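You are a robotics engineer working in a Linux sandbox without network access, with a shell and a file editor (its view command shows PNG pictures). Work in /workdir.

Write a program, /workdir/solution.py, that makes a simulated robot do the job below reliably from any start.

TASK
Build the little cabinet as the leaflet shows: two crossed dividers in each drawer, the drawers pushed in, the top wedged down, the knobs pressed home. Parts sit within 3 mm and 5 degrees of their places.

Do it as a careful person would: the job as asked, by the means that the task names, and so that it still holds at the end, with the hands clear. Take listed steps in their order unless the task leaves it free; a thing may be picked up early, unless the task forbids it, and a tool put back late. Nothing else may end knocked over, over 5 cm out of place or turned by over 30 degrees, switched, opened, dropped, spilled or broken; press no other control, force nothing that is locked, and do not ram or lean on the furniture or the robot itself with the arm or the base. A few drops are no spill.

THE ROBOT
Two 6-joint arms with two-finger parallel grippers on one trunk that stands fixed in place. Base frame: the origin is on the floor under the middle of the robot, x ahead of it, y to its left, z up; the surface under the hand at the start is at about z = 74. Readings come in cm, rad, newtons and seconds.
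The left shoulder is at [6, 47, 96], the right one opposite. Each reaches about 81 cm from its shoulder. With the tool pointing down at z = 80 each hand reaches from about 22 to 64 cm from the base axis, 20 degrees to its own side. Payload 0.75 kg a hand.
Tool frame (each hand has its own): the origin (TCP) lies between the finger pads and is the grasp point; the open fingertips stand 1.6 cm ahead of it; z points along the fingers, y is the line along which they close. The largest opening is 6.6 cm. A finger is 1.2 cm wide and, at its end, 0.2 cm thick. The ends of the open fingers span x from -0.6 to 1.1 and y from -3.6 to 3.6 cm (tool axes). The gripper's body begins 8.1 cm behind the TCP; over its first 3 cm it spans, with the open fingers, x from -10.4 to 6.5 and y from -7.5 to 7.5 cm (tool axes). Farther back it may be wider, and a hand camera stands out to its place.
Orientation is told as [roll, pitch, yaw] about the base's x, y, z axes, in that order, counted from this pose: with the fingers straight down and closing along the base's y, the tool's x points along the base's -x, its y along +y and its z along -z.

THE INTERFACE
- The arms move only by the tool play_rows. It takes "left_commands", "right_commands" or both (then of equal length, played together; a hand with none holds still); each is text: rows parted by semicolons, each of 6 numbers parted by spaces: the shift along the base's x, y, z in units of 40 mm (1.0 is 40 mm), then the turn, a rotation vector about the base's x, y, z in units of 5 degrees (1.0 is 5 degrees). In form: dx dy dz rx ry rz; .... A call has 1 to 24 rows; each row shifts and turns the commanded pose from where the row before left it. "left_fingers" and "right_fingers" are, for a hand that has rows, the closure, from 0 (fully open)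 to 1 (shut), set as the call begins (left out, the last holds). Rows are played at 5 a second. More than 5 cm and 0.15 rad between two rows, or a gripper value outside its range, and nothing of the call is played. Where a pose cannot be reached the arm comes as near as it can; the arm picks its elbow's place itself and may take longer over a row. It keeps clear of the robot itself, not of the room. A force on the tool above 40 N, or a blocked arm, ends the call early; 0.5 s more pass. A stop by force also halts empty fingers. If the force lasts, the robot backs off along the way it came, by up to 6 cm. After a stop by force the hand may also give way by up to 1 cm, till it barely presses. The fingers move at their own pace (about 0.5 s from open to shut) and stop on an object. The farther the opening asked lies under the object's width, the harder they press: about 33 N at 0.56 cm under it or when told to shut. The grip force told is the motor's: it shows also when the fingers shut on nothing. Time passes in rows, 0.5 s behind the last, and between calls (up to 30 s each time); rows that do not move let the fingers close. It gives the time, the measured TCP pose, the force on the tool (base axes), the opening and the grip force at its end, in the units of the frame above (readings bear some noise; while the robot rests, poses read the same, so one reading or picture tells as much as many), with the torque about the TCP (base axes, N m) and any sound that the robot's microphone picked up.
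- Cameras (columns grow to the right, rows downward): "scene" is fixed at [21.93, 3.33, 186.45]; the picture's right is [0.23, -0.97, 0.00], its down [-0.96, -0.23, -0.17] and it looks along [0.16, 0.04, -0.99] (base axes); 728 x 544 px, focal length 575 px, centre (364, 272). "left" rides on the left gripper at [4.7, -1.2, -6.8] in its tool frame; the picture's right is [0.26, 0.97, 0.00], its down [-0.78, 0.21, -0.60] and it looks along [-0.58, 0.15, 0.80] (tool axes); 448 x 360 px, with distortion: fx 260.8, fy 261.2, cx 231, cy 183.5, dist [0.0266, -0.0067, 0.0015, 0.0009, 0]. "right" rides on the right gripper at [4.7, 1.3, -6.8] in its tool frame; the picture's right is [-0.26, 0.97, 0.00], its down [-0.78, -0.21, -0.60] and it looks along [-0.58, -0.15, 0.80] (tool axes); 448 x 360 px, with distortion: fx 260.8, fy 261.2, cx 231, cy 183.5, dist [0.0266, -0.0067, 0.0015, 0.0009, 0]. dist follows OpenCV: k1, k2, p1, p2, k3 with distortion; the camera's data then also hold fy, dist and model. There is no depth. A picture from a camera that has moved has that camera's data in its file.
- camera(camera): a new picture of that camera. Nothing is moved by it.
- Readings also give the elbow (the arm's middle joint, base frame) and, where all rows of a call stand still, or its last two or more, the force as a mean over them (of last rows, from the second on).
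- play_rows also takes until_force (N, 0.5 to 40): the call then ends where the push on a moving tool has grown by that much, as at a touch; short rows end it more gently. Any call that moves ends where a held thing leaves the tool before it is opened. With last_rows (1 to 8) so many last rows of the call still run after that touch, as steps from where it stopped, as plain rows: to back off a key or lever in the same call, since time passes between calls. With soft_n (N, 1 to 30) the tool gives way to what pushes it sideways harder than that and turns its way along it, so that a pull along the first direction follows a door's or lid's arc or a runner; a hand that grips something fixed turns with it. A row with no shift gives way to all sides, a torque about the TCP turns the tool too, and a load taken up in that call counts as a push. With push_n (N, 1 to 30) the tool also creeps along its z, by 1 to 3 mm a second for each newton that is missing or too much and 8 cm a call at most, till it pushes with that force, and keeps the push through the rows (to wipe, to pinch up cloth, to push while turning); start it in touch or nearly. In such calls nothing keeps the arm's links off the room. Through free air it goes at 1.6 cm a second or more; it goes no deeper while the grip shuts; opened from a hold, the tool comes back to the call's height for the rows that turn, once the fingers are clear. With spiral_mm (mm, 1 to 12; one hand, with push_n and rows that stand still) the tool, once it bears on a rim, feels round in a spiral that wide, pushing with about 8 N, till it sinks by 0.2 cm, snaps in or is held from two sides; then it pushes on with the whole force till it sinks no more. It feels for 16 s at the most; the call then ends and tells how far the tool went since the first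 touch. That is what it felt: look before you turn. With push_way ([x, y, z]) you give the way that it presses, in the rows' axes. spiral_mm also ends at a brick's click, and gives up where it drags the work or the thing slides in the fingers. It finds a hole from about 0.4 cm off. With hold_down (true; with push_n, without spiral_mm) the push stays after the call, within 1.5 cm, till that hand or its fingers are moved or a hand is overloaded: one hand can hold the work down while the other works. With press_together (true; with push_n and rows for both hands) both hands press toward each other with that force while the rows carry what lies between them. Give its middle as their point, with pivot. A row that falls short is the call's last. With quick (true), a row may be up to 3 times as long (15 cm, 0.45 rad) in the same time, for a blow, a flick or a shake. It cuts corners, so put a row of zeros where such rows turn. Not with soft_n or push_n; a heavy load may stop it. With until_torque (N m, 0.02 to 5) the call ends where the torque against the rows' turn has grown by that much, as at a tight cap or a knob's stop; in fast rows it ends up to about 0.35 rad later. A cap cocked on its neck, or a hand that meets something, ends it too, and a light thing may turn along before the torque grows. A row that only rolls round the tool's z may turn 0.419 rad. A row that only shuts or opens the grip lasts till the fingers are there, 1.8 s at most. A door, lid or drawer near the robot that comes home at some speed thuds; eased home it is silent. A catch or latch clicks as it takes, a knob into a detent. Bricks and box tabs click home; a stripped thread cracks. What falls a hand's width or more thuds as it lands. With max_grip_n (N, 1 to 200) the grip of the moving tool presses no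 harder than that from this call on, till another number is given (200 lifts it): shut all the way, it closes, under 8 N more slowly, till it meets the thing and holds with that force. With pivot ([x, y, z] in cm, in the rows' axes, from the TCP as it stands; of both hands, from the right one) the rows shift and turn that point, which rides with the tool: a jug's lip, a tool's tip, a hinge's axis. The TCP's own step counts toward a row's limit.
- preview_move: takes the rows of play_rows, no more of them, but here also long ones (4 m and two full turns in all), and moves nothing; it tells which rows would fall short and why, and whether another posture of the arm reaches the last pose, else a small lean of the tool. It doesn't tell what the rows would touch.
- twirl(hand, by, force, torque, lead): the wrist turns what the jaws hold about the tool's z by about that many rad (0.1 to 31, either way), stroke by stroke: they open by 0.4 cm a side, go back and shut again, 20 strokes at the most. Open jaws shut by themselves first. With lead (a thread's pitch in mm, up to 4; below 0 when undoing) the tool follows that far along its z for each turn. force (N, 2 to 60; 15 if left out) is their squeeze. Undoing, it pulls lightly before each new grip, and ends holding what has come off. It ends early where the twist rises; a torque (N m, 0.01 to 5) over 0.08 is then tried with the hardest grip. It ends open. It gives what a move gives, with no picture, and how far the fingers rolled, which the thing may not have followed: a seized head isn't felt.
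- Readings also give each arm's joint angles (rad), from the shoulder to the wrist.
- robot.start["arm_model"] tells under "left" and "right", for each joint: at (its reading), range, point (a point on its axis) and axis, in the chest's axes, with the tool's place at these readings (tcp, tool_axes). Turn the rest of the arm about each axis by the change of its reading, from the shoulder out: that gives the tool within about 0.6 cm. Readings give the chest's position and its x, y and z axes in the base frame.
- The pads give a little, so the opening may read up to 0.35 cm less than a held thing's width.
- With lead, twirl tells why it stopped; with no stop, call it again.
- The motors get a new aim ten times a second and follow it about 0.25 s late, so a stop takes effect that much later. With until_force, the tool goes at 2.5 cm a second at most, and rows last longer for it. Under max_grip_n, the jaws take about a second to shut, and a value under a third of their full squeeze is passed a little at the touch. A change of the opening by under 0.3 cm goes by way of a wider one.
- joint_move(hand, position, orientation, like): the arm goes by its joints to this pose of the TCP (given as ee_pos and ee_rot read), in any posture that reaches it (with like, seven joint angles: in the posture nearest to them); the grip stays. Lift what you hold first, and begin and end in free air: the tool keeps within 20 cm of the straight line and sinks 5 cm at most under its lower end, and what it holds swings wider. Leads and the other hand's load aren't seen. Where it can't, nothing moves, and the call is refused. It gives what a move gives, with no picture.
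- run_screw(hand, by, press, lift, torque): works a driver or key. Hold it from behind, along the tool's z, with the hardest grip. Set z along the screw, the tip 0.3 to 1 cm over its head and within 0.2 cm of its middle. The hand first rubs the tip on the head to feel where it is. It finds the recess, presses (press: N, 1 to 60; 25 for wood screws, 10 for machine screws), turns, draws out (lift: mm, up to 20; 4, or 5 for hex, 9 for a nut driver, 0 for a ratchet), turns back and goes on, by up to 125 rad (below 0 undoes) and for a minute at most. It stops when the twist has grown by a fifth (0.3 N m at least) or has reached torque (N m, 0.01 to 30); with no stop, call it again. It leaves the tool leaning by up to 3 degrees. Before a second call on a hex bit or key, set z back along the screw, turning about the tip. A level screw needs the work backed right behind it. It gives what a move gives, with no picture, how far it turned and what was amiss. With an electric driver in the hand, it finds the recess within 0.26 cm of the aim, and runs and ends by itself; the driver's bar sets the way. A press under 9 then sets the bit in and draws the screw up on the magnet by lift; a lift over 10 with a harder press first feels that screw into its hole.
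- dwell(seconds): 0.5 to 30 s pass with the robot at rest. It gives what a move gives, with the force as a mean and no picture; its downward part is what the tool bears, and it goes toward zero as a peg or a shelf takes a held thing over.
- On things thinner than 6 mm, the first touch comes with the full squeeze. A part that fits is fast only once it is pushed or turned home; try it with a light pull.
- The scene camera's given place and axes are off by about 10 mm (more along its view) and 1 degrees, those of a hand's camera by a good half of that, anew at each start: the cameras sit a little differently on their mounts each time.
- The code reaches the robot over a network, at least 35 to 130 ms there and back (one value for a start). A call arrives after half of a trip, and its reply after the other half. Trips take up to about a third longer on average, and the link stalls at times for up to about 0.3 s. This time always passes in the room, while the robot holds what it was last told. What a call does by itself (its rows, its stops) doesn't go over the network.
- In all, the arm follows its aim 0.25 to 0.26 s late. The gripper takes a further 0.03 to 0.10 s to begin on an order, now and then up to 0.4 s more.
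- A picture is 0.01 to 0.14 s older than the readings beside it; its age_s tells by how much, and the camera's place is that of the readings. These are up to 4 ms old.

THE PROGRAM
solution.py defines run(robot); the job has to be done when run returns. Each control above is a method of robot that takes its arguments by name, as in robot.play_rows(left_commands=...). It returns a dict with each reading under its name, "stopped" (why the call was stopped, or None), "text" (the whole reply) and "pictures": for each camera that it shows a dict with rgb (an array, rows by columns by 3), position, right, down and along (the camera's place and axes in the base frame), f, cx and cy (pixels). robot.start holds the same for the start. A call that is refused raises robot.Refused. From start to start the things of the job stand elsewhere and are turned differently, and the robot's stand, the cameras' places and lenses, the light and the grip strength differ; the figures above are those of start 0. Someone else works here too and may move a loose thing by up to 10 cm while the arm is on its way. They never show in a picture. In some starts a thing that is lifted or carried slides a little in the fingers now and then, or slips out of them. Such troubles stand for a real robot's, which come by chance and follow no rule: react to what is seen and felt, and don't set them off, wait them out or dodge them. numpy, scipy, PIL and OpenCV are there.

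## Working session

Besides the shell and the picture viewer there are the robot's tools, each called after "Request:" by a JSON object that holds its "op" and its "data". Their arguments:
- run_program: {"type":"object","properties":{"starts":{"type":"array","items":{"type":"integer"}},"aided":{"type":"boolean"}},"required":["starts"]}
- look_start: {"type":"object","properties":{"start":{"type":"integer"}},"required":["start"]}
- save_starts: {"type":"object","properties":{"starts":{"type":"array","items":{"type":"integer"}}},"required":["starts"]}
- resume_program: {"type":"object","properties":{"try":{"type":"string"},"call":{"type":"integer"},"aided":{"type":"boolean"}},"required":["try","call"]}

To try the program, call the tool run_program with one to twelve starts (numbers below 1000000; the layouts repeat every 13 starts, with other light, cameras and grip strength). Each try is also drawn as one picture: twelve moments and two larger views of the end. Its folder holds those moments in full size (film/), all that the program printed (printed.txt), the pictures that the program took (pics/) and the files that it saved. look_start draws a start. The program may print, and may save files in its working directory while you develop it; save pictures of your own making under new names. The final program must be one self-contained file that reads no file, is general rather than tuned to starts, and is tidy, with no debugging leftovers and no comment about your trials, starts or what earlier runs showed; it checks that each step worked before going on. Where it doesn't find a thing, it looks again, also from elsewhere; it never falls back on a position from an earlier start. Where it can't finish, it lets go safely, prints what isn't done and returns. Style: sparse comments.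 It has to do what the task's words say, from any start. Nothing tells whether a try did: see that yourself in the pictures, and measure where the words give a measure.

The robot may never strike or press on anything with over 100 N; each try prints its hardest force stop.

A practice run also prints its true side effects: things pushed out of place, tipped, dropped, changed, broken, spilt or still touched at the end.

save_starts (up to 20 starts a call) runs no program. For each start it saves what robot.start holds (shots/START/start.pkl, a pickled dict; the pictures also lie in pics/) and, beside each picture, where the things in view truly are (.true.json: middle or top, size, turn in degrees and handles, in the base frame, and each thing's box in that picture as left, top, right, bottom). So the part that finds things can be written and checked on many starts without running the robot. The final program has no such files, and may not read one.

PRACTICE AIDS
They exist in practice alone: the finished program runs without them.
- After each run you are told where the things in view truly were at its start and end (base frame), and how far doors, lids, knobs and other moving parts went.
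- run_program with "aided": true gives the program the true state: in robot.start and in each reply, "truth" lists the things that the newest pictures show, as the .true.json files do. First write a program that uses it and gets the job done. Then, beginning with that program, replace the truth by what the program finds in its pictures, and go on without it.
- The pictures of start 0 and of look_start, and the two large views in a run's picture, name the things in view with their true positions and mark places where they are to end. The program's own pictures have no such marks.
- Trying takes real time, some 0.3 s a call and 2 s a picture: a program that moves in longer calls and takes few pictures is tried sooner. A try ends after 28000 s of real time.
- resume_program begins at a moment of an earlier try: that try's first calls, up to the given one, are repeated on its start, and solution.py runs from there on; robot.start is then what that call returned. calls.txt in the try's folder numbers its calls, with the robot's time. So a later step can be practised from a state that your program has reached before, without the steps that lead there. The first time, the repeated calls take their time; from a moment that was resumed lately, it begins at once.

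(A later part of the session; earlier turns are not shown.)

```bash
cd /workdir; cat src/g_arm.py src/h_bench.py
```

```text
MOUNTS = {"left": pose((4.75, -1.25, -6.845), rot((-0.5442, -0.4183, 1.2642))),
          "right": pose((4.75, 1.25, -6.845), rot((-0.4491, -0.5826, 1.7588)))}
OPEN = 6.6
FINGER_TIP = vec(0.35, 0, 1.47)
# How far a joint stays off its command: per N m of the arm's weight, per N m of a push, and by its friction (rad).
SAG, GIVE = vec(2.85, 2.85, 2.85, 8.2, 6.7, 12) / 1000, vec(12, 4.5, 5, 24, 12, 40) / 1000
FRICTION, FRICTION_BY_LOAD = vec(5.5, 3.8, 7.2, 2.4, 1.5, 6) / 1000, vec(0, 1.2, 0, 1.9, 1.7, 0) / 1000
# Doubt about the joints' zeros, the shoulder's pose and the fingers' pose on the wrist.
ARM_DOUBT = np.diag(np.repeat([0.012, 0.04, 0.6, 0.006, 0.2, 0.008], 3) ** 2)
ARM_DRIFT = np.diag(np.repeat([0, 0.0004, 0.01, 0, 0.01, 0.0004], 3) ** 2)
READING_DOUBT = spread(0.02, 0.001)


class Arm:
    """Where an arm truly is, from its readings and the errors found in them so far."""

    def __init__(self, side):
        self.side = side
        self.zero, self.base, self.tip = np.zeros(6), np.eye(4), np.eye(4)
        self.tool = Frame(np.eye(4), None, PALM)
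        self.camera = Frame(MOUNTS[side], self.tool)
        self.fingers = [Frame(np.eye(4), self.tool, FINGERS[sign]) for sign in (1, -1)]
        self.limbs = [Frame(np.eye(4), None, LIMB), Frame(np.eye(4), None, LIMB)]
        self.body = [self.tool] + self.fingers + self.limbs
        self.q, self.angles, self.gap, self.force, self.trail = np.zeros(6), None, OPEN, np.zeros(3), []
        self.aim, self.bias, self.adrift = np.eye(4), np.zeros(6), False
        self.held, self.plan, self.home, self.load = None, None, None, 0.0

    def read(self, reply):
        self.q = inverse(self.side, pose(reply[self.side + "_ee_pos"], from_rpy(reply[self.side + "_ee_rot"])))
        self.angles, self.gap = list(reply[self.side + "_joint angles"]), reply[self.side + "_finger_gap"]
        self.force = vec(*reply[self.side + "_ft_force"])
        self.refresh()

    def read_picture(self, picture):
        self.q = inverse(self.side, given_pose(picture) @ inv(MOUNTS[self.side]))
        self.refresh()

    def refresh(self):
        T, points, axes = forward(self.side, self.q + self.zero)
        self.tool.local = self.base @ T @ self.tip
        for finger, sign in zip(self.fingers, (1, -1)):
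            finger.local = pose((0, sign * self.gap / 2, 0))
        for limb, start, end in zip(self.limbs, points[1:3], points[2:4]):
            along = unit(end - start)
            limb.local = self.base @ pose(start, np.column_stack([np.cross(axes[1], along), axes[1], along]))

    def pose_at(self, q):
        return self.base @ forward(self.side, q + self.zero)[0] @ self.tip

    def read_tip(self):
        return apply(forward(self.side, self.q)[0], FINGER_TIP)

    def joints(self, T):
        return inverse(self.side, inv(self.base) @ T @ inv(self.tip)) - self.zero

    def solve(self, T):
        """Joint readings that bring the tool to a pose; None if it is out of reach."""
        q = self.joints(T)
        return q if np.all(q > JOINT_LOW) and np.all(q < JOINT_HIGH) else None

    def reach(self, *poses):
        """For arrays of poses that follow one another: the runs of joint readings, and the strain of each run."""
        qs = self.joints(np.stack(np.broadcast_arrays(*poses), -3))
        return qs, strain(qs)

    @contextlib.contextmanager
    def imagined(self, q):
        now, self.q = self.q, q
        self.refresh()
        try:
            yield
        finally:
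            self.q = now
            self.refresh()

    def sensitivity(self):
        """How the tool's pose, in its own axes, changes with the arm's errors."""
        T = self.tool.local
        by_base = np.eye(6)
        by_base[:3, 3:] = -skew(T[:3, 3] - SHOULDER[self.side])
        moves = np.hstack([jacobian(self.side, self.q + self.zero), by_base])
        return np.hstack([np.kron(np.eye(2), T[:3, :3].T) @ moves, np.eye(6)])

    def nudge(self, change):
        self.zero = self.zero + change[:6]
        self.base = moved(np.eye(4), change[6:9], change[9:12], SHOULDER[self.side]) @ self.base
        self.tip = self.tip @ pose(change[12:15], rot(change[15:]))
        self.refresh()

    def command(self, q, sense, force=(0, 0, 0)):
        """The aim under which the joints rest at q, each having come in the given sense, and press with a force."""
        T, points, axes = forward(self.side, q)
        torque, push = np.zeros(6), 0.01 * np.cross(axes, apply(T, FINGER_TIP) - points) @ force
        for mass, place, last in ((1.19, points[2], 1), (1.05, apply(T, (-1.2, 0, -10.2)), 5), (self.load, T[:3, 3], 5)):
            arms = place - points
            torque += 0.0981 * mass * (arms[:, 0] * axes[:, 1] - arms[:, 1] * axes[:, 0]) * (np.arange(6) <= last)
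        return q + self.bias - SAG * torque + GIVE * push + sense * (FRICTION + FRICTION_BY_LOAD * np.abs(torque))

    def strength(self, q, way):
        """The force along a way beyond which the robot would take the arm for blocked."""
        give = self.command(q, 0, way) - self.command(q, 0)
        return min(0.112 / np.abs(give).max(), 7 / norm(jacobian(self.side, q)[:3] @ give))

    def cloud(self, qs, gap, cargo=()):
        """Points on the hand, the forearm and the cargo at each posture, and the radius that each stands for."""
        fingers = [FINGERS[sign].skin(0.7) + (0, sign * gap / 2, 0) for sign in (1, -1)]
        groups = fingers + [apply(T, shape.skin(1.2)) for shape, T in cargo] + [PALM.skin(1.8)]
        local = np.concatenate(groups)
        radii = np.concatenate([np.zeros(len(local) - len(groups[-1])), np.full(len(groups[-1]), 0.4), np.full(9, 4.0)])
        cloud = []
        for q in qs:
            T, points, _ = forward(self.side, q + self.zero)
            cloud.append(np.concatenate([apply(self.base @ T @ self.tip, local), np.linspace(points[2], points[3], 9)]))
        return np.array(cloud), radii


class Belief:
    """One Kalman filter over the arms' errors, the scene camera and the poses of the things."""

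    def __init__(self, arms):
        self.P, self.slots = np.zeros((0, 0)), {}
        self.owners = {arm.tool: arm for arm in arms}
        for arm in arms:
            self.reset(arm, ARM_DOUBT)

    def reset(self, key, covariance):
        if key not in self.slots:
            self.slots[key] = slice(len(self.P), len(self.P) + len(covariance))
            self.P = np.pad(self.P, (0, len(covariance)))
        s = self.slots[key]
        self.P[s], self.P[:, s] = 0, 0
        self.P[s, s] = covariance

    def loosen(self, key, covariance):
        self.P[self.slots[key], self.slots[key]] += covariance

    def movers(self, frames):
        """The uncertain frames that these ride on."""
        found = []
        for frame in frames:
            while frame is not None:
                if frame not in found and (frame in self.slots or frame in self.owners):
                    found.append(frame)
                frame = frame.parent
        return found

    def prior(self, frames):
        A, noise = np.zeros((6 * len(frames), len(self.P))), 1e-9 * np.eye(6 * len(frames))
        for k, frame in enumerate(frames):
            rows = slice(6 * k, 6 * k + 6)
            if frame in self.owners:
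                A[rows, self.slots[self.owners[frame]]] = self.owners[frame].sensitivity()
                noise[rows, rows] = READING_DOUBT
            else:
                A[rows, self.slots[frame]] = np.eye(6)
        return A, A @ self.P @ A.T + noise

    def absorb(self, fit):
        twist = np.concatenate([Frame(local).twist_to(frame.local) for frame, local in zip(fit.free, fit.origin)])
        fit.restore()
        A, prior = self.prior(fit.free)
        gain = np.linalg.solve(prior, A @ self.P).T
        change = gain @ twist
        self.P -= gain @ (prior - fit.covariance) @ gain.T
        self.P = (self.P + self.P.T) / 2
        for key, s in self.slots.items():
            key.nudge(change[s])
PARKED = {"left": pose((27, 56, 107), TOOL_DOWN), "right": pose((28, -52, 107), TOOL_DOWN)}
FAR = 3.0


class Trouble(Exception):
    """A step did not work; the job looks again and tries anew."""


def least_gap(cloud, radii, things, floor=True):
    """For each set of points, its least distance from the things and the table, up to FAR."""
    gaps = np.minimum((cloud[..., 2] - radii).min(1) - TABLE, FAR) if floor else np.full(len(cloud), FAR)
    low, high = (cloud - radii[:, None]).min(1) - FAR, (cloud + radii[:, None]).max(1) + FAR
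    for thing in things:
        T, shape = thing.T, thing.shape
        middle, half = apply(T, shape.middle), np.abs(T[:3, :3]) @ (shape.high - shape.middle)
        sets = np.nonzero(np.all((low < middle + half) & (high > middle - half), 1))[0]
        if len(sets):
            local = apply(inv(T), cloud[sets])
            beyond = np.abs(local - shape.middle) - (shape.high - shape.middle)
            apart = np.maximum(np.maximum(beyond[..., 0], beyond[..., 1]), beyond[..., 2])
            near = apart - radii < gaps[sets, None]
            if near.any():
                apart[near] = np.maximum(apart[near], shape.distance(local[near]))
            gaps[sets] = np.minimum(gaps[sets], (apart - radii).min(1))
    return gaps


def shortest_path(ends, batches, cost, passable):
    """Nodes that lead from one end to the other, with more batches of them taken as needed; None if none do."""
    nodes, known = list(ends), {}
    for batch in batches:
        nodes += batch
        costs = np.array([[cost(a, b) for b in nodes] for a in nodes])
        for _ in range(100):
            for (i, j), free in known.items():
                if not free:
                    costs[i, j] = costs[j, i] = 0
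            before = dijkstra(costs, indices=1, return_predecessors=True)[1]
            if before[0] < 0:
                break
            path = [0]
            while path[-1] != 1:
                path.append(before[path[-1]])
            for i, j in zip(path, path[1:]):
                if (i, j) not in known:
                    known[i, j] = passable(nodes[i], nodes[j])
                if not known[i, j]:
                    break
            else:
                return [nodes[i] for i in path]
    return None


def rows_between(a, b):
    """About how many rows a straight run of the joints takes."""
    d = b - a
    return max(math.hypot(55 * d[0], 45 * d[1] + 25 * d[2], 22 * d[2], 12 * d[3], 15 * d[4]) / 4.5,
               math.hypot(abs(d[0]) * 0.5 + abs(d[5]) + 0.7 * abs(d[3]), d[1] + d[2] + d[4]) / 0.15)


def eased(count):
    share = np.arange(1, count + 1) / count
    return 0.2 * share + 0.8 * share ** 2 * (3 - 2 * share)


def lying(T, shift, turn, rise=0.0, tilt=0.0):
    """Covariance, in a thing's own axes, of shifts and turns on the table."""
    return spread_about(pose(R=T[:3, :3].T), (shift, shift, rise), (tilt, tilt, turn))


class Bench:
    """The robot, what it believes about the table, and the means to look and to move."""

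    def __init__(self, robot):
        self.robot = robot
        self.left, self.right = self.arms = [Arm("left"), Arm("right")]
        self.belief = Belief(self.arms)
        self.things, self.spots, self.fixtures, self.table = [], [], [Frame(np.eye(4), None, STAND)], None
        self.scene_camera = Frame(given_pose(robot.start["pictures"]["scene"]))
        self.belief.reset(self.scene_camera, spread((0.8, 0.8, 1.3), 0.015))
        self.rng, self.snaps, self.fast = np.random.default_rng(0), 0, set()
        self.take(robot.start)

    def take(self, reply):
        for arm in self.arms:
            arm.read(reply)
        self.snaps += "snap" in reply["text"]
        return reply

    def other(self, arm):
        return self.right if arm is self.left else self.left

    def add(self, thing, covariance):
        self.things.append(thing)
        self.belief.reset(thing, covariance)

    # Looking

    def view(self, arm=None):
        name = "scene" if arm is None else arm.side
        picture = self.robot.camera(camera=name)["pictures"][name]
        if arm is None:
            return View(picture, self.scene_camera, self.left.body + self.right.body)
        arm.read_picture(picture)
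        self.belief.loosen(arm, ARM_DRIFT)
        return View(picture, arm.camera, arm.fingers + self.other(arm).body)

    def fit(self, views, skip=(), near=False):
        """The best match of all things in view, not yet believed."""
        shown = [thing for thing in self.things if not any(thing.rides_on(frame) for frame in skip)]
        counts = sum(np.bincount(Outline(view, shown, self.things, step=8).owner, minlength=len(shown))
                     for view in views)
        shown = [thing for thing, count in zip(shown, counts) if count > 3]
        free = self.belief.movers([view.frame for view in views] + shown)
        fit = Fit(views, shown, self.things, free, self.belief.prior(free)[1])
        doubt = 0 if near else fit.doubt()
        if not shown:
            return fit
        if doubt > 6:
            return fit.search(6, 8000)
        return fit.search(2, 1500) if doubt > 1.8 else fit.refine((4, 3, 2))

    def learn(self, views, near=False):
        """Updates the belief from the views; tells how well each thing in them matched."""
        for thing in self.things:
            if thing.parent is None:
                self.belief.loosen(thing, lying(thing.T, 0.006, 0.0006))
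        fit = self.fit(views, near=near)
        matches = fit.matches()
        poor = [thing for thing, share in matches.items() if share < (0.4 if thing.parent else 0.52)]
        if poor:
            fit.restore()
            fit = self.fit(views, poor, near)
        if fit.overall() > 0.5:
            self.belief.absorb(fit)
            return matches
        fit.restore()
        return dict.fromkeys(matches, 0.0)

    def look(self, *arms):
        self.views = [self.view(arm) for arm in arms]
        return self.learn(self.views)

    # Keeping clear

    def cargo(self, arm):
        back = inv(arm.tool.T)
        return [(thing.shape, back @ thing.T) for thing in self.things if thing.rides_on(arm.tool)]

    def obstacles(self, skip=()):
        return [thing for thing in self.things + self.spots + self.fixtures
                if not any(thing.rides_on(frame) for frame in skip)]

    def clearance(self, arm, qs, gap=None, cargo=(), skip=(), alone=False):
        """The least distance of the arm from everything else, at each posture."""
        cloud, radii = arm.cloud(qs, arm.gap if gap is None else gap, cargo)
        gaps = least_gap(cloud, radii, self.obstacles([arm.tool, *skip]))
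        return gaps if alone else np.minimum(gaps, least_gap(cloud, radii + 1.5, self.other(arm).body, False))

    def route(self, arm, goal, gap, margin=1.8, effort=7):
        """Postures that lead to the goal by straight runs of the joints; None if there is no way."""
        cargo, ends = self.cargo(arm), np.array([arm.q, goal])
        at_ends = np.minimum(self.clearance(arm, ends, gap, cargo) - 0.15, margin / 3)
        if at_ends[1] < -0.4:
            return None
        places = np.array([arm.pose_at(q)[:3, 3] for q in ends])
        upright = arm.held is not None and arm.held.shape is DRAWER

        def free(qs):
            poses = np.array([arm.pose_at(q) for q in qs])
            away = np.linalg.norm(poses[:, None, :3, 3] - places, axis=2)
            clear = self.clearance(arm, qs, gap, cargo) > np.minimum((at_ends + margin * away / 8).min(1), margin)
            return clear & ((poses @ arm.held.local)[:, 2, 2] > 0.85) if upright else clear

        def passable(a, b):
            qs = np.linspace(a, b, 3 + int(rows_between(a, b) * 2.5))
            return all(free(qs[k::3]).all() for k in (1, 2, 0))

        def kept(qs):
            qs = [q for q in qs if q is not None and np.all(q > JOINT_LOW) and np.all(q < JOINT_HIGH)]
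            return list(itertools.compress(qs, free(qs))) if qs else []

        def batches():
            yield []
            poses = [arm.pose_at(q) for q in ends]
            yield kept([arm.solve(moved(T, way)) for T in poses for way in (
                4 * EZ, 10 * EZ, 18 * EZ, vec(-3, 0, 4), vec(-4, 0, 16), -6 * T[:3, 2], -13 * T[:3, 2])]
                + [q - vec(0, lift, 0, 0, -lift * (q[4] < 1.6), 0) for q in ends for lift in (0.15, 0.35)])
            yield kept(arm.trail[-16:])
            for count in (10, 20, 30, 40):
                mixed = ends[0] + (ends[1] - ends[0]) * self.rng.uniform(size=(2 * count, 6))
                yield kept([arm.solve(moved(T, way)) for T in poses for way in self.rng.normal(5 * EZ, 4, (count // 2, 3))]
                           + list(self.rng.normal(mixed - vec(0, 0.35, 0, 0, 0, 0), vec(0.35, 0.3, 0.3, 0.2, 0.3, 0.2))))
        return shortest_path(ends, itertools.islice(batches(), effort), lambda a, b: rows_between(a, b) + 2, passable)

    # Moving

    def order(self, control, **arguments):
        """Makes a move; after one that fails, the commanded poses are only known to be about where the arms are."""
        try:
            fault = self.take(control(**arguments))["stopped"]
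        except self.robot.Refused as refusal:
            fault = str(refusal)
        if fault:
            for arm in self.arms:
                arm.aim, arm.bias, arm.adrift = forward(arm.side, arm.q)[0], np.zeros(6), True
            raise Trouble(f"a move failed: {fault}")

    def place_joints(self, arm, T):
        """Sets the commanded pose anew, wherever it was."""
        self.order(self.robot.joint_move, hand=arm.side, position=T[:3, 3].tolist(), orientation=to_rpy(T[:3, :3]),
                   like=arm.angles)
        arm.aim, arm.bias, arm.adrift = T, np.zeros(6), False

    def anchor(self):
        """In free air, makes the commanded poses known again."""
        for arm in self.arms:
            if arm.adrift:
                self.place_joints(arm, forward(arm.side, arm.command(arm.q, 0))[0])

    def rows(self, arm, aims):
        rows = []
        for q in aims:
            T = forward(arm.side, q)[0]
            shift, turn = between(arm.aim, T)
            count = 1 + int(max(norm(shift) / 4.9, norm(turn) / 0.148))
            rows += [" ".join(f"{v / count:.6f}" for v in (*(shift / 4), *(turn / DEG / 5)))] * count
            arm.aim = T
        return rows

    def play(self, aims, gap=None):
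        """Sends each of the arms through its commanded postures."""
        rows = {arm.side: self.rows(arm, qs) for arm, qs in aims.items()}
        count = max(map(len, rows.values()))
        fingers = {} if gap is None else {side + "_fingers": float(np.clip(1 - gap / OPEN, 0, 1)) for side in rows}
        for first in range(0, count, 24):
            commands = {side + "_commands": ";".join((own + ["0 0 0 0 0 0"] * (count - len(own)))[first:first + 24])
                        for side, own in rows.items()}
            self.order(self.robot.play_rows, **commands, **fingers)

    def follow(self, arm, qs, gap=None, force=(0, 0, 0)):
        """Runs through the postures, one a row, making up for sag and friction."""
        at, aims = arm.q, []
        for q in qs:
            sense = np.clip((q - at) / 0.002, -1, 1)
            at = np.where(np.abs(sense) == 1, q, at)
            aims.append(arm.command(q, sense, force))
        self.play({arm: aims}, gap)

    def travel(self, arm, goal, gap=None, make_room=True):
        """Goes to a posture by a free way; the other arm makes room if it must."""
        if goal is None:
            raise Trouble(f"the {arm.side} arm cannot reach")
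        path = self.route(arm, goal, gap, effort=2)
        if path is None and make_room:
            self.park(self.other(arm))
        path = path or self.route(arm, goal, gap, effort=5) or self.route(arm, goal, gap, 1.0)
        if path is None:
            raise Trouble(f"the {arm.side} arm finds no free way")
        self.run_along(arm, path, gap)

    def run_along(self, arm, path, gap=None):
        arm.trail += path[:-1]
        self.follow(arm, [a + (b - a) * share for a, b in zip(path, path[1:])
                          for share in eased(2 + int(1.3 * rows_between(a, b)))], gap)

    def park(self, arm):
        """Takes the arm out of the way; tells whether it moved."""
        goal = arm.solve(PARKED[arm.side])
        path = rows_between(arm.q, goal) > 1 and (self.route(arm, goal, None) or self.route(arm, goal, None, 1.0))
        if path:
            self.run_along(arm, path)
        return bool(path)

    def line(self, arm, start, end, step):
        shift, turn = between(start, end)
        count = 1 + int(max(norm(shift), 15 * norm(turn)) / step)
        qs = [arm.joints(blend(start, end, (k + 1) / count)) for k in range(count)]
        if np.any(np.array(qs) < JOINT_LOW - 0.15) or np.any(np.array(qs) > JOINT_HIGH + 0.08):
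            raise Trouble(f"the {arm.side} arm cannot reach")
        return qs

    def slide(self, arm, T, step=1.2, gap=None, force=(0, 0, 0)):
        """Moves the tool straight to a pose; the fingers go first."""
        self.follow(arm, [arm.q] * (0 if gap is None else 2) + self.line(arm, arm.tool.T, T, step), gap, force)

    def settle(self, arm, T, tolerance=0.1, point=FINGER_TIP, tries=3):
        """Corrects the tool in free air till a point on it is where it should be."""
        goal = arm.joints(T)
        for _ in range(tries):
            if norm(apply(T, point) - apply(arm.tool.T, point)) < tolerance:
                break
            moving = np.abs(goal - arm.q) > 0.002
            self.follow(arm, [goal])
            arm.bias += 0.3 * np.clip(goal - arm.q, -0.01, 0.01) * moving

    def rest(self, arm, gap=None, rows=2):
        """Stays where the arm is, without pressing, while the fingers move."""
        self.follow(arm, [arm.q] * rows, gap)
```

```bash
cd /workdir; cat src/i_survey.py src/f_find.py; cat x3.py x_dev.py
```

```text
NAMES = {FOOT: "foot", TOP: "top", DRAWER: "drawer", SIDES[1]: "left side", SIDES[-1]: "right side", BACK: "back",
         LONG_DIVIDER: "long divider", SHORT_DIVIDER: "short divider", WEDGE: "wedge", KNOB: "knob",
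         PANEL_RACK: "panel rack", DIVIDER_RACK: "divider rack", KNOB_BLOCK: "block"}
QUARTER = math.pi / 2
# The ways in which the small parts lie, the usual one first.
RESTS = {WEDGE: [resting(WEDGE, turn) for turn in (np.zeros(3), EX * QUARTER, -EX * QUARTER,
                                                   rotvec(rot(EY * 0.098) @ rot(EX * math.pi)))],
         KNOB: [resting(KNOB, EY * turn) for turn in (QUARTER, 0.385, -QUARTER)]}


def part(shape, local=None, parent=None):
    return Frame(resting(shape) if local is None else local, parent, shape, NAMES[shape])


def panel_rack():
    rack = part(PANEL_RACK)
    return [rack, part(SIDES[1], pose((0, 6, 2.2)), rack), part(SIDES[-1], pose((0, -1.02, 2.2)), rack),
            part(BACK, moved(flat(0, -6.02, 0.55, -QUARTER), turn=0.037 * EX), rack)]


def divider_rack():
    rack = part(DIVIDER_RACK)
    return [rack] + [part((LONG_DIVIDER, SHORT_DIVIDER)[k % 2], pose((4.5 * k - 11.22, 0, 0.6)), rack) for k in range(6)]


def middle_of(thing):
    return apply(thing.T, thing.shape.middle)


class Survey(Bench):
    """Finds the parts and learns the errors of the cameras and the arms."""

    def all_of(self, *shapes):
        return [thing for thing in self.things if thing.shape in shapes]

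    def the(self, shape):
        return self.all_of(shape)[0]

    def find_mounts(self):
        for arm in self.arms:
            view = View(self.robot.start["pictures"][arm.side], arm.camera)
            Fit([view], arm.fingers, arm.fingers, [arm.camera], spread((0.5, 0.5, 0.9), 0.007), 3).search(4, 4000)

    def spot(self, view, members, yaws, besides=(), count=4):
        """Puts an assembly where the scene picture shows it; tells how well it matches there."""
        root, results = members[0], []
        root.local = rest = resting(root.shape)
        known = [thing for thing in self.things if thing not in members] + list(besides)
        for T in flat_places(view, members, np.array(yaws) * DEG, count, known):
            root.local = T @ rest
            fit = Fit([view], members, members + known, [root], lying(root.T, 0.6, 0.06), 3).refine((4, 3, 2))
            results.append((fit.score, fit.overall(), root.local))
        _, match, root.local = max(results, key=lambda result: result[0])
        return match

    def spot_plates(self, view):
        """The top and the foot have one outline, so both ways of telling them apart are tried."""
        results = []
        for shapes in ((TOP, FOOT), (FOOT, TOP)):
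            first, second = plates = [part(shape) for shape in shapes]
            matches = [self.spot(view, [first], range(0, 180, 5)), self.spot(view, [second], range(0, 180, 5), [first])]
            results.append(list(zip(plates, matches)))
        return max(results, key=lambda result: sum(match for _, match in result))

    def find_large_parts(self, view):
        def keep(members, match):
            if match < 0.55:
                raise Trouble(f"the {members[0].name} is not to be seen")
            self.add(members[0], lying(members[0].T, 6, 0.2, 0.02, 0.002))
            for member in members[1:]:
                self.add(member, spread(0.07, (0.015, 0.03 if member.shape is BACK else 0.01, 0.01)))
        self.things.clear()
        for members in ([part(DRAWER)] for _ in range(3)):
            keep(members, self.spot(view, members, range(0, 360, 5)))
        for plate, match in self.spot_plates(view):
            keep([plate], match)
        for members in (panel_rack(), divider_rack(), [part(KNOB_BLOCK)]):
            keep(members, self.spot(view, members, range(-20, 21, 5)))
        self.learn([view], near=True)

    def find_again(self, view, root, match):
        """Searches a scene picture for a better place of a large part; tells how well it then matches."""
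        members, before = [root] + [thing for thing in self.things if thing.parent and thing.root is root], root.local
        found = self.spot(view, members, yaw_of(before) / DEG + np.arange(-45, 46, 5))
        if found < max(0.65, match + 0.08) or norm(root.place - before[:3, 3]) > 20:
            root.local = before
            return match
        self.belief.reset(root, lying(root.T, 0.3, 0.03, 0.02, 0.002))
        self.learn([view], near=True)
        return found

    def astray(self, matches, limit):
        """The large parts on the table that do not match the pictures."""
        return [thing for thing, share in matches.items() if share < limit and thing.parent is None and thing.shape not in RESTS]

    def check_scene(self):
        """Looks at the whole table and finds anew what has been moved; tells whether all was found."""
        matches = self.look(None)
        return all([self.find_again(self.views[0], thing, matches[thing]) > 0.55 for thing in self.astray(matches, 0.7)])

    def map_table(self, view):
        self.table, leaflet = table_and_leaflet(view, self.things)
        self.fixtures[1:] = [Frame(np.eye(4), None, leaflet)] if leaflet else []

    def candidates(self, view):
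        """What may be a wedge or a knob in the view, the plainest first."""
        return [part(shape, flat(*place, 0, yaw or 0) @ RESTS[shape][0])
                for place, yaw in dark_spots(view, self.things, self.table) for shape in [KNOB if yaw is None else WEDGE]]

    def note_small_parts(self, view):
        self.spots = self.candidates(view)[:5 - len(self.all_of(WEDGE, KNOB))]

    def recognise(self, view, place):
        """The small part that a close view shows about a place, or None."""
        fits = []
        for shape, rests in RESTS.items():
            for k, rest in enumerate(rests):
                for yaw in range(0, 360, 360 if shape is KNOB and k != 1 else 30):
                    thing = part(shape, flat(*place[:2], 0, yaw * DEG) @ rest)
                    fit = Fit([view], [thing], self.things + [thing], [thing], lying(thing.T, 0.6, 0.15), 2.5)
                    for twist in fit.guesses(1, 600):
                        fit.step_by(twist)
                        fits.append((fit.refine((4, 2)), 1.0 if k else 1.08))
        fits.sort(key=lambda entry: -entry[0].score * entry[1])
        fits = [(fit.search(2, 600), odds) for fit, odds in fits[:6]]
        if fits:
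            best = max(fits, key=lambda entry: entry[0].score * entry[1])[0]
            if best.overall() > 0.55:
                return best.shown[0]
        return None

    def identify(self, spot):
        """Looks at a spot closely; gives the part that lies there, or None."""
        point, thing = middle_of(spot), None
        for arm in sorted(self.arms, key=lambda arm: norm(point - SHOULDER[arm.side])):
            across = spot.T[:3, 1] * (spot.shape is WEDGE)
            if arm.held is None and self.observe(arm, [spot], point, 15, lambda along: abs(along @ across) - 4 * abs(along[2] + 0.75)):
                self.look(arm)
                thing = self.recognise(self.views[0], point)
                if thing:
                    self.add(thing, lying(thing.T, 0.3, 0.05, 0.02, 0.002))
                    self.learn(self.views, near=True)
                    break
        self.spots.remove(spot)
        return thing

    def overviews(self):
        """Views of the table: from the scene camera, then from the hands."""
        for arm in self.arms:
            self.park(arm)
        self.check_scene()
        yield self.views[0]
        for x, y in itertools.product((35, 58), (-38, -14, 10, 34)):
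            arm = self.left if y > 0 else self.right
            if self.observe(arm, [], vec(x, y, TABLE), 32, lambda along: -4 * along[2]):
                self.look(arm)
                yield self.views[0]

    def find_small_part(self, shape):
        """Searches the table till a loose wedge or knob is known."""
        views = self.overviews()
        while all(thing.parent for thing in self.all_of(shape)):
            if self.spots:
                self.identify(min(self.spots, key=lambda spot: spot.shape is not shape))
            elif view := next(views, None):
                self.note_small_parts(view)
            else:
                raise Trouble(f"no {NAMES[shape]} is to be seen")

    def vantages(self, arm, point, distance):
        """Postures from which the hand's camera looks at the point, and the camera's pose at each."""
        for heading, lean, roll in itertools.product(range(0, 360, 30), (0, 22, 44, 66), (0, 60, 180, 300)):
            if lean or not roll:
                T = pose(R=tool_axes(heading * DEG, lean * DEG, roll * DEG))
                camera = T @ arm.camera.local
                T[:3, 3] = point - distance * camera[:3, 2] - camera[:3, 3]
                q = arm.solve(T) if camera[2, 2] < -0.15 else None
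                if q is not None:
                    yield q, T @ arm.camera.local

    def observe(self, arm, subjects, point, distance=17.0, liking=lambda along: 0.0):
        """Brings a hand's camera to where it sees most of the subjects' edges near the point."""
        near = [t for t in self.obstacles([arm.tool]) + self.other(arm).body
                if norm(middle_of(t) - point) < distance + t.shape.radius + 5]
        options = [(0.5 * strain(q[None]) + 0.02 * rows_between(arm.q, q) - liking(camera[:3, 2]) + extra, q, camera[:3, 3])
                   for scale, extra in ((1, 0), (1.4, 0.5), (2, 1.5)) for q, camera in self.vantages(arm, point, scale * distance)]
        rated = []
        for cost, q, eye in sorted(options, key=lambda option: option[0]):
            if len(rated) < 14 and self.clearance(arm, [q], None if arm.held else OPEN, self.cargo(arm))[0] > 1.5:
                for subject in subjects:
                    points = apply(subject.T, subject.shape.samples(apply(inv(subject.T), eye), 0.04)[0])
                    points = points[np.linalg.norm(points - point, axis=1) < 0.55 * distance]
                    for thing in near:
                        points = points[~thing.shape.hides(apply(inv(thing.T), eye), apply(inv(thing.T), points))]
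                    cost -= math.log(len(points) + 1) / len(subjects)
                rated.append((cost, q))
        for _, q in sorted(rated, key=lambda option: option[0])[:3]:
            path = self.route(arm, q, None if arm.held else OPEN)
            if path:
                self.run_along(arm, path, None if arm.held else OPEN)
                return True
        return False

    def find_arm_errors(self):
        """Looks at the parts from several sides with each hand."""
        foot, top, rack, dividers = map(self.the, (FOOT, TOP, PANEL_RACK, DIVIDER_RACK))
        drawers = sorted(self.all_of(DRAWER), key=lambda drawer: drawer.place[0])
        tours = {self.right: ((top, 20, 60), (foot, 80, 45), (rack, -20, 45), (top, 120, 70), (rack, 40, 70)),
                 self.left: ((drawers[1], -20, 60), (foot, -80, 45), (dividers, 20, 45), (drawers[0], -120, 70),
                             (drawers[2], -40, 70))}
        for arm, tour in tours.items():
            good = 0
            for thing, heading, dip in tour:
                wanted = rot(EZ * heading * DEG) @ rot(EY * dip * DEG) @ EX
                if self.observe(arm, [thing], thing.place + EZ * (8 if thing is rack else 1), 27 if good < 2 else 22,
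                                lambda along: 6 * along @ wanted):
                    good += self.look(arm).get(thing, 0) > 0.5
            self.park(arm)
            if good < 3:
                raise Trouble(f"the {arm.side} hand's camera does not find the parts")
CELL = 0.25
FIELD_X, FIELD_Y = np.arange(8, 92, CELL), np.arange(-68, 72, CELL)
FIELD = np.stack(np.meshgrid(FIELD_X, FIELD_Y, indexing="ij"), -1)
RIM = 44


def from_above(view, z):
    """The picture redrawn on the field's grid at one height, and where it has anything to show."""
    local = apply(inv(view.frame.T), np.dstack([FIELD, np.full(FIELD.shape[:2], z)]))
    pixels = view.lens(local).astype(np.float32)
    shown = (local[..., 2] > 1) & np.all((pixels > 2) & (pixels < view.size - 3), -1)
    return cv2.remap(view.image, pixels[..., 0], pixels[..., 1], cv2.INTER_LINEAR,
                     borderMode=cv2.BORDER_REPLICATE), shown


def cells_of(points):
    return (np.asarray(points)[..., :2] - FIELD[0, 0]) / CELL


def paint(mask, points):
    hull = cv2.convexHull(np.round(cells_of(points)[:, ::-1].clip(-2000, 2000)).astype(np.int32))
    cv2.fillConvexPoly(mask, hull, 1)


def covered(view, things, z):
    """The cells at one height that the things hide from the view."""
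    mask, eye = np.zeros(FIELD.shape[:2], np.uint8), view.frame.place
    for thing in things:
        for piece in thing.shape.pieces:
            rays = apply(thing.T, piece) - eye
            paint(mask, eye + rays * ((z - eye[2]) / np.minimum(rays[:, 2], -0.5))[:, None])
    return mask


def disc(radius):
    size = 2 * round(radius / CELL) + 1
    return cv2.getStructuringElement(cv2.MORPH_ELLIPSE, (size, size))


def peaks(score, count, apart):
    score = score.astype(np.float32)
    for _ in range(count):
        i, j = np.unravel_index(score.argmax(), score.shape)
        yield i, j, float(score[i, j])
        cv2.circle(score, (int(j), int(i)), int(apart), -1e9, -1)


def level_edges(members, count=90):
    """Samples of the upper, level edges of an assembly, and their directions, by height."""
    ends = np.concatenate([apply(m.T, m.shape.ends[m.shape.convex & np.any(
        m.shape.normals @ m.T[2, :3] > 0.9, 1)]) for m in members])
    lengths = np.linalg.norm(ends[:, 1] - ends[:, 0], axis=1)
    marks = (np.arange(count) + 0.5) * lengths.sum() / count
    which = np.searchsorted(np.cumsum(lengths), marks)
    ways = (ends[:, 1] - ends[:, 0])[which] / lengths[which, None]
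    points = ends[which, 1] - ways * (np.cumsum(lengths)[which] - marks)[:, None]
    levels = np.round(points[:, 2] * 2)
    return {points[levels == z, 2].mean(): (points[levels == z, :2], ways[levels == z, :2])
            for z in np.unique(levels) if np.sum(levels == z) > 5}


def flat_places(view, members, yaws, count, known=()):
    """Shifts and turns on the table under which an assembly, posed about the origin, matches the picture best."""
    rows, columns = (n - 2 * RIM for n in FIELD.shape[:2])
    sums = np.zeros((len(yaws), (rows + 1) // 2, (columns + 1) // 2), np.uint16)
    for level, (points, ways) in level_edges(members).items():
        maps = widened(edge_maps(from_above(view, level)[0]), 2)
        maps[:, cv2.dilate(covered(view, list(known) + view.blockers, level), disc(0.5)) > 0] = 60
        for total, yaw in zip(sums, yaws):
            R = rot(EZ * yaw)[:2, :2]
            cells = np.round(points @ R.T / CELL).astype(int).clip(-RIM, RIM) + RIM
            for (i, j), k in zip(cells, direction_index(*(ways @ R.T).T)):
                total += maps[k, i:i + rows:2, j:j + columns:2]
    return [flat(*FIELD[RIM + 2 * i, RIM + 2 * j], 0, yaws[sums[:, i, j].argmax()])
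            for i, j, _ in peaks(sums.max(0), count, 5)]


def unlike_table(image, free):
    """How much redder each cell is than the table, and how bright it is beside the table round it."""
    red, green = image[..., 0], image[..., 1]
    hue = cv2.GaussianBlur((red - green) / (red + green + 8), (0, 0), 0.6)
    middle = free & (np.abs(FIELD[..., 0] - 52) < 22) & (np.abs(FIELD[..., 1] - 5) < 48)
    off = hue - np.percentile(hue[middle if middle.sum() > 500 else free], 35)
    table = (free & (off < 0.03)).astype(np.float32)
    around = cv2.blur(green * table, (41, 41)) + 0.01 * np.median(green[table > 0])
    return off, green * (cv2.blur(table, (41, 41)) + 0.01) / around


def largest(mask):
    count, labels, stats, _ = cv2.connectedComponentsWithStats(mask.astype(np.uint8))
    return labels == (1 + stats[1:, cv2.CC_STAT_AREA].argmax() if count > 1 else 1)


def table_and_leaflet(view, things):
    """The cells of the table that things can lie on, and a prism round the leaflet."""
    image, shown = from_above(view, TABLE)
    taken = cv2.dilate(covered(view, things, TABLE), disc(1)) > 0
    free = shown & ~taken & (cv2.dilate(covered(view, view.blockers, TABLE), disc(3)) == 0)
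    off, _ = unlike_table(image, free)
    plain = cv2.morphologyEx((free & (off < 0.035)).astype(np.uint8), cv2.MORPH_OPEN, disc(0.75))
    table, leaflet = np.zeros_like(plain), np.zeros_like(plain)
    paint(table, FIELD[largest(cv2.morphologyEx(plain | taken, cv2.MORPH_CLOSE, disc(1.5)))])
    other = table & free & (plain == 0) & (FIELD[..., 0] > 58)
    outline = FIELD[largest(cv2.morphologyEx(other, cv2.MORPH_OPEN, disc(2.5)))]
    if len(outline) < 1500:
        return table > 0, None
    corners = cv2.approxPolyDP(cv2.convexHull(outline.astype(np.float32)), 1.2, True)[:, 0]
    paint(leaflet, corners)
    return (table > 0) & (cv2.dilate(leaflet, disc(1.5)) == 0), Shape(
        pieces=[[(x + 0.25 * rise, y, TABLE + rise) for x, y in corners for rise in (0, 30)]])


def dark_spots(view, things, table):
    """Small dark parts on the table, the plainest first: the place of each, and its yaw if it is long."""
    level, half = TABLE + 1.3, 14
    image, shown = from_above(view, level)
    hidden = cv2.morphologyEx(cv2.dilate(covered(view, things, level), disc(0.25)), cv2.MORPH_CLOSE, disc(1))
    hidden |= cv2.dilate(covered(view, view.blockers, level), disc(2))
    free = shown & (cv2.erode(table.astype(np.uint8), disc(1)) > 0) & (hidden == 0)
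    if free.sum() < 500:
        return []
    off, light = unlike_table(image, free)
    dark = np.pad(np.clip((off - 0.02) / 0.04, 0, 1) * np.clip((0.8 - light) / 0.2, 0, 1) * free, 3 * half)
    grid = np.mgrid[-half:half + 1, -half:half + 1] * CELL
    yaws, edges = [None], [np.hypot(*grid) - 1.05]
    for yaw in np.arange(12) * math.pi / 12:
        along, across = np.tensordot(rot(EZ * yaw)[:2, :2].T, grid, 1)
        yaws.append(yaw), edges.append(np.maximum(np.abs(along) - 2.2, np.abs(across) - 0.6))
    kernels = [((e < 0) / np.sum(e < 0) - 0.7 * (np.abs(e - 0.9) < 0.35) / np.sum(np.abs(e - 0.9) < 0.35))
               .astype(np.float32) for e in edges]
    dark, spots = dark.astype(np.float32), []
    for i, j, _ in peaks(cv2.blur(dark, (5, 5)), 16, 6):
        window = dark[max(i - 2 * half, 0):i + 2 * half + 1, max(j - 2 * half, 0):j + 2 * half + 1]
        scores = np.array([cv2.matchTemplate(window, kernel, cv2.TM_CCORR) for kernel in kernels])
        k, di, dj = np.unravel_index(scores.argmax(), scores.shape)
        if scores.max() > 0.3:
            window[di:di + 2 * half + 1, dj:dj + 2 * half + 1] *= edges[k] > 0.45
            spots.append((scores.max(), FIELD[0, 0] + CELL * vec(i + di - 4 * half, j + dj - 4 * half), yaws[k]))
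    return [(place, yaw) for _, place, yaw in sorted(spots, key=lambda spot: -spot[0])]
def run(robot):
    cfg = json.load(open('/workdir/cfg.json'))
    if cfg.get('resume'):
        j = load_state(cfg['resume'], robot); j.n = 500
    else:
        j = Dev(robot)
        if not j.step('begin', j.begin): return
    S = dev_steps(j); names = [n for n, _ in S]
    for name, f in S[names.index(cfg.get('first', 'foot')):names.index(cfg.get('last', 'check')) + 1]:
        if not j.step(name, f): break
    if cfg.get('last', 'check') == 'check': j.leave()
import pickle, os, sys, time, traceback, io, json
np.set_printoptions(precision=2, suppress=True, linewidth=200)
_G = globals()
def _names():
    N = {}
    for k, v in list(_G.items()):
        if isinstance(v, Shape) or (isinstance(v, type) and v.__module__ == Shape.__module__): N.setdefault(id(v), k)
    for k in ('SIDES', 'FINGERS'):
        for s in (1, -1): N[id(_G[k][s])] = f'{k}[{s}]'
    return N
def save_state(obj, f, robot=None):
    N = _names()
    class P(pickle.Pickler):
        def persistent_id(self, o):
            if o is robot and o is not None: return 'ROBOT'
            return N.get(id(o))
    with open(f, 'wb') as h: P(h, 4).dump(obj)
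def load_state(f, robot=None):
    class U(pickle.Unpickler):
        def persistent_load(self, k): return robot if k == 'ROBOT' else eval(k, _G)
    j = U(open(f, 'rb')).load()
    for a in j.arms: a.__dict__.setdefault('trail', []); a.__dict__.setdefault('adrift', False); a.__dict__.setdefault('angles', None); a.__dict__.setdefault('force', np.zeros(3))
    F = j.all_of(FOOT)
    for t in j.things + j.spots + j.fixtures:
        if 'seat' not in t.__dict__:
            t.seat = None
            if t.parent in F and t.shape is DRAWER: t.seat = drawer_seat(F[0], int(round(t.local[2, 3] / 4.6)))
            elif t.parent in F and t.shape is WEDGE: t.seat = wedge_seat(F[0], int(np.sign(t.local[1, 3])))
            elif t.parent and t.root in F: t.seat = Seat(t.local, t.parent)
    j.__dict__.setdefault('snaps', 0); j.__dict__.setdefault('fast', set())
    return j
def _vget(self):
    d = dict(self.__dict__); d.pop('image'); d['_maps'] = {}; return d
def _vset(self, d):
    self.__dict__.update(d)
    self.image = cv2.GaussianBlur(self.rgb.astype(np.float32), (0, 0), 0.7)
    self.image *= 110 / max(50.0, float(np.percentile(self.image, 65)))
View.__getstate__, View.__setstate__ = _vget, _vset
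def overlay(v, things, sc=1.4, step=4):
    im = cv2.resize(np.ascontiguousarray(v.rgb[:, :, ::-1]), None, fx=sc, fy=sc, interpolation=cv2.INTER_CUBIC)
    o = Outline(v, things, things, (), step)
    for p in (o.pixels + 0.5) * sc - 0.5: cv2.circle(im, (int(p[0] * 16), int(p[1] * 16)), 9, (255, 0, 0), -1, cv2.LINE_AA, 4)
    return im[::-1, ::-1].copy() if v.size[0] < 500 else im
def log(*a):
    with open('log.txt', 'a') as f: print(*a, file=f)
def start_number():
    try: return int(os.getcwd().split('start')[-1].split('/')[0].split('_')[0])
    except Exception: return None
_why = ['']
def _tinit(self, text): _why[0] = text; Exception.__init__(self, text)
Trouble.__init__ = _tinit
class Dev(Job):
    n = 0; looked = 0; calls = 0; t = 0.0; last = {}
    def take(self, reply):
        self.calls += 1; self.t = reply['time']; self.last = {k: v for k, v in reply.items() if k not in ('pictures', 'arm_model')}
        txt = reply.get('text', '')
        if reply.get('stopped') or any(w in txt.lower() for w in ('sound', 'click', 'thud', 'heard')):
            log('   !!', self.calls - 1, reply.get('stopped'), [l[:120] for l in txt.splitlines() if not l.startswith(('left', 'right', 'chest', 'time', 'stop'))])
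        return super().take(reply)
    def view(self, arm=None):
        self.calls += 1
        robot = self.robot; dev = self
        class Spy:
            def camera(s, camera):
                r = robot.camera(camera=camera); dev.truth = r.get('truth') or []; return r
        self.robot = Spy()
        try: return super().view(arm)
        finally: self.robot = robot
    truth = []
    def true_of(self, x):
        key = x.name.split()[-1]; key = {'drawer': 'drawer box'}.get(key, key)
        c = [t for t in self.truth if t['name'].endswith(key) and norm(vec(*t['centre']) - middle_of(x)) < 3 and (x.shape not in (LONG_DIVIDER, SHORT_DIVIDER) or t['name'] == x.name)]
        return min(c, key=lambda t: norm(vec(*t['centre']) - middle_of(x))) if c else None
    def versus(self, x, ref):
        t, r = self.true_of(x), ref and self.true_of(ref)
        if not t: return ''
        off = vec(*t['centre']) - middle_of(x) - ((vec(*r['centre']) - middle_of(ref)) * (1, 1, 0) if r else 0)
        z = apply(x.T, x.shape.corners)[:, 2]
        return 'TRUE-bel mm %s%s z %s/%s tilt %s' % (np.round(10 * off @ x.T[:3, :3]).astype(int), '' if r else '*', t['foot_top_z'], np.round([z.min(), z.max()], 1), t.get('tilt'))
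    def say(self, *a): log('%5.0f c%-4d' % (self.t, self.calls - 1), *a)
    def learn(self, views, near=False):
        self.n += 1; t = time.process_time(); self.looked = self.calls
        keep = getattr(self, 'views', None); self.views = views
        save_state(self, f'k{self.n:03d}.pkl', self.robot)
        before = {x: x.T for x in self.things}
        m = super().learn(views, near)
        for k, v in enumerate(views):
            im = overlay(v, self.things); cv2.putText(im, f'{self.n} t={self.t:.0f}', (5, 18), 0, 0.5, (0, 255, 255), 1)
            cv2.imwrite(f'o{self.n:03d}{"abc"[k]}.jpg', im)
        who = ''.join('L' if v.frame is self.left.camera else 'R' if v.frame is self.right.camera else 'S' for v in views)
        self.say(f' look {self.n}{who} {time.process_time() - t:.1f}s', ' '.join('%s %.2f(%.1f)' % (x.name.replace(' ', '_')[:8], s, 10 * np.linalg.norm(
            apply(x.T, x.shape.corners) - apply(before[x], x.shape.corners), axis=1).max()) for x, s in m.items() if s < 0.5 or np.abs(x.T - before[x]).max() > 0.035))
        return m
    def force(self, arm): return np.array(self.last[arm.side + '_ft_force'])
    def lag(self, arm, seat):
        s, b = super().lag(arm, seat)
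        if getattr(self, 'lastlag', None) != (self.calls, self.n): self.say('   lag %.2f/%.1f' % (s, seat.depth), 'beside', np.round(10 * b, 1), 'deg', np.round(rotvec((inv(seat.T) @ arm.held.T)[:3, :3]) / DEG, 1), 'F', self.force(arm), self.versus(arm.held, seat.parent) if self.looked == self.calls else '')
        self.lastlag = (self.calls, self.n)
        return s, b
    def grasp(self, thing, plan):
        T = thing.T @ plan.like @ plan.grip.T
        self.say('GRASP', thing.name, plan.arm.side, 'cost %.2f lean %.0f short %.1f' % (plan.cost, math.acos(min(1, -T[2, 2])) / DEG, plan.short), 'tip', apply(plan.grip.T, FINGER_TIP), 'z', plan.grip.T[:3, 2], 'x', plan.grip.T[:3, 0])
        super().grasp(thing, plan)
        D = thing.local @ plan.grip.T @ pose(FINGER_TIP)
        self.say('  closed gap', plan.arm.gap, 'grip', self.last[plan.arm.side + '_gripper_force'], 'off mm', 10 * (D[:3, 3] - FINGER_TIP))
    def face(self, thing, way, plan, *a):
        T = thing.T @ plan.grip.T
        self.say('FACE', thing.name, plan.arm.side, 'cost %.2f' % plan.cost, 'tip', apply(plan.grip.T, FINGER_TIP), 'z', plan.grip.T[:3, 2], 'x', plan.grip.T[:3, 0], 'strength %.0f' % plan.arm.strength(plan.arm.joints(T), thing.T[:3, :3] @ way))
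        super().face(thing, way, plan, *a)
    def lean(self, arm, seat, beside):
        p = super().lean(arm, seat, beside)
        if beside[1] > 0.8: self.front = p
        self.say('   lean', np.round(10 * beside, 1), 'sunk %.2f' % ((p - self.front) @ seat.way), 'F', self.force(arm)); self.lag(arm, seat)
        return p
    bearing = None
    def bear(self, arm, thing, way, *a):
        self.bearing = apply(arm.tool.T, FINGER_TIP); self.say('BEAR', arm.side, 'strength %.1f' % arm.strength(arm.q, way))
        try: return super().bear(arm, thing, way, *a)
        finally: self.bearing = None
    def play(self, aims, gap=None):
        super().play(aims, gap); arm = next(iter(aims))
        if self.bearing is not None:
            self.say('   bear F', self.force(arm), 'moved', apply(arm.tool.T, FINGER_TIP) - self.bearing, 'other', self.force(self.other(arm)))
            if self.truth and self.spy:
                self.view(arm); self.say('      ', [(t['name'][-4:], t['centre']) for t in self.truth if t['name'] in ('drawer knob', 'cabinet foot', 'tusk wedge') and norm(vec(*t['centre'][:2]) - self.the(FOOT).place[:2]) < 12])
    spy = False
    def find_in_hand(self, arm):
        r = super().find_in_hand(arm)
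        D = arm.held.local @ arm.plan.grip.T @ pose(FINGER_TIP)
        self.say('   in hand%s mm' % (' SLID' if r > 0.35 else ''), 10 * (D[:3, 3] - FINGER_TIP), 'deg', rotvec(D[:3, :3]) / DEG, 'gap', arm.gap, arm.held.name, self.versus(arm.held, None))
        return r
    def choose_site(self):
        t = time.process_time(); T = super().choose_site(); self.say('SITE', T[:2, 3], round(yaw_of(T) / DEG), '%.0fs' % (time.process_time() - t)); return T
    def release(self, arm, *a):
        if not self.holds(arm): self.say('SLIPPED OUT', arm.held.name, arm.gap)
        super().release(arm, *a)
    def recover(self, afresh):
        self.say('RECOVER', afresh, self.why, [a.gap for a in self.arms]); print('(%s)' % self.why, end=' ')
        self.nrec += 1
        if self.nrec > self.maxrec: raise RuntimeError('too many')
        super().recover(afresh)
    nrec = 0; maxrec = 12
    @property
    def why(self): return _why[0]
    def step(self, name, f, *a):
        t = self.t; self.say('=====', name); self.nrec = max(0, self.nrec - 2)
        try:
            r = f(*a) if name == 'begin' else self.attempt(f, *a); print(name, '%.0f' % (self.t - t), end='; '); self.checkpoint(name); return True
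        except Trouble as e:
            print(name, 'TROUBLE', e, end='; '); self.say('TROUBLE', e, [a.gap for a in self.arms]); return False
        except Exception:
            print(name, 'CRASH', traceback.format_exc()[-400:] if self.nrec <= self.maxrec else ''); log(traceback.format_exc()); return False
    def checkpoint(self, name):
        save_state(self, f'cp_{self.calls - 1:04d}_{name.replace(" ", "_")}.pkl', self.robot)
    def snap(self, arm, tag):
        v = self.view(arm); self.views = [v]; save_state(self, f's_{tag}.pkl', self.robot)
        cv2.imwrite(f's_{tag}.jpg', overlay(v, self.things))
NAMES_SHORT = 'foot sideL sideR back div0l div0s div1l div1s div2l div2s drawer0 drawer1 drawer2 top wedge1 wedge-1 knob0 knob1 knob2 check'.split()
def dev_steps(j):
    if not hasattr(j, 'S'): j.S = [(f.__name__, a) for _, f, *a in j.steps()]
    return [(n, lambda f=f, a=a: getattr(j, f)(*a)) for n, (f, a) in zip(NAMES_SHORT, j.S)]
```

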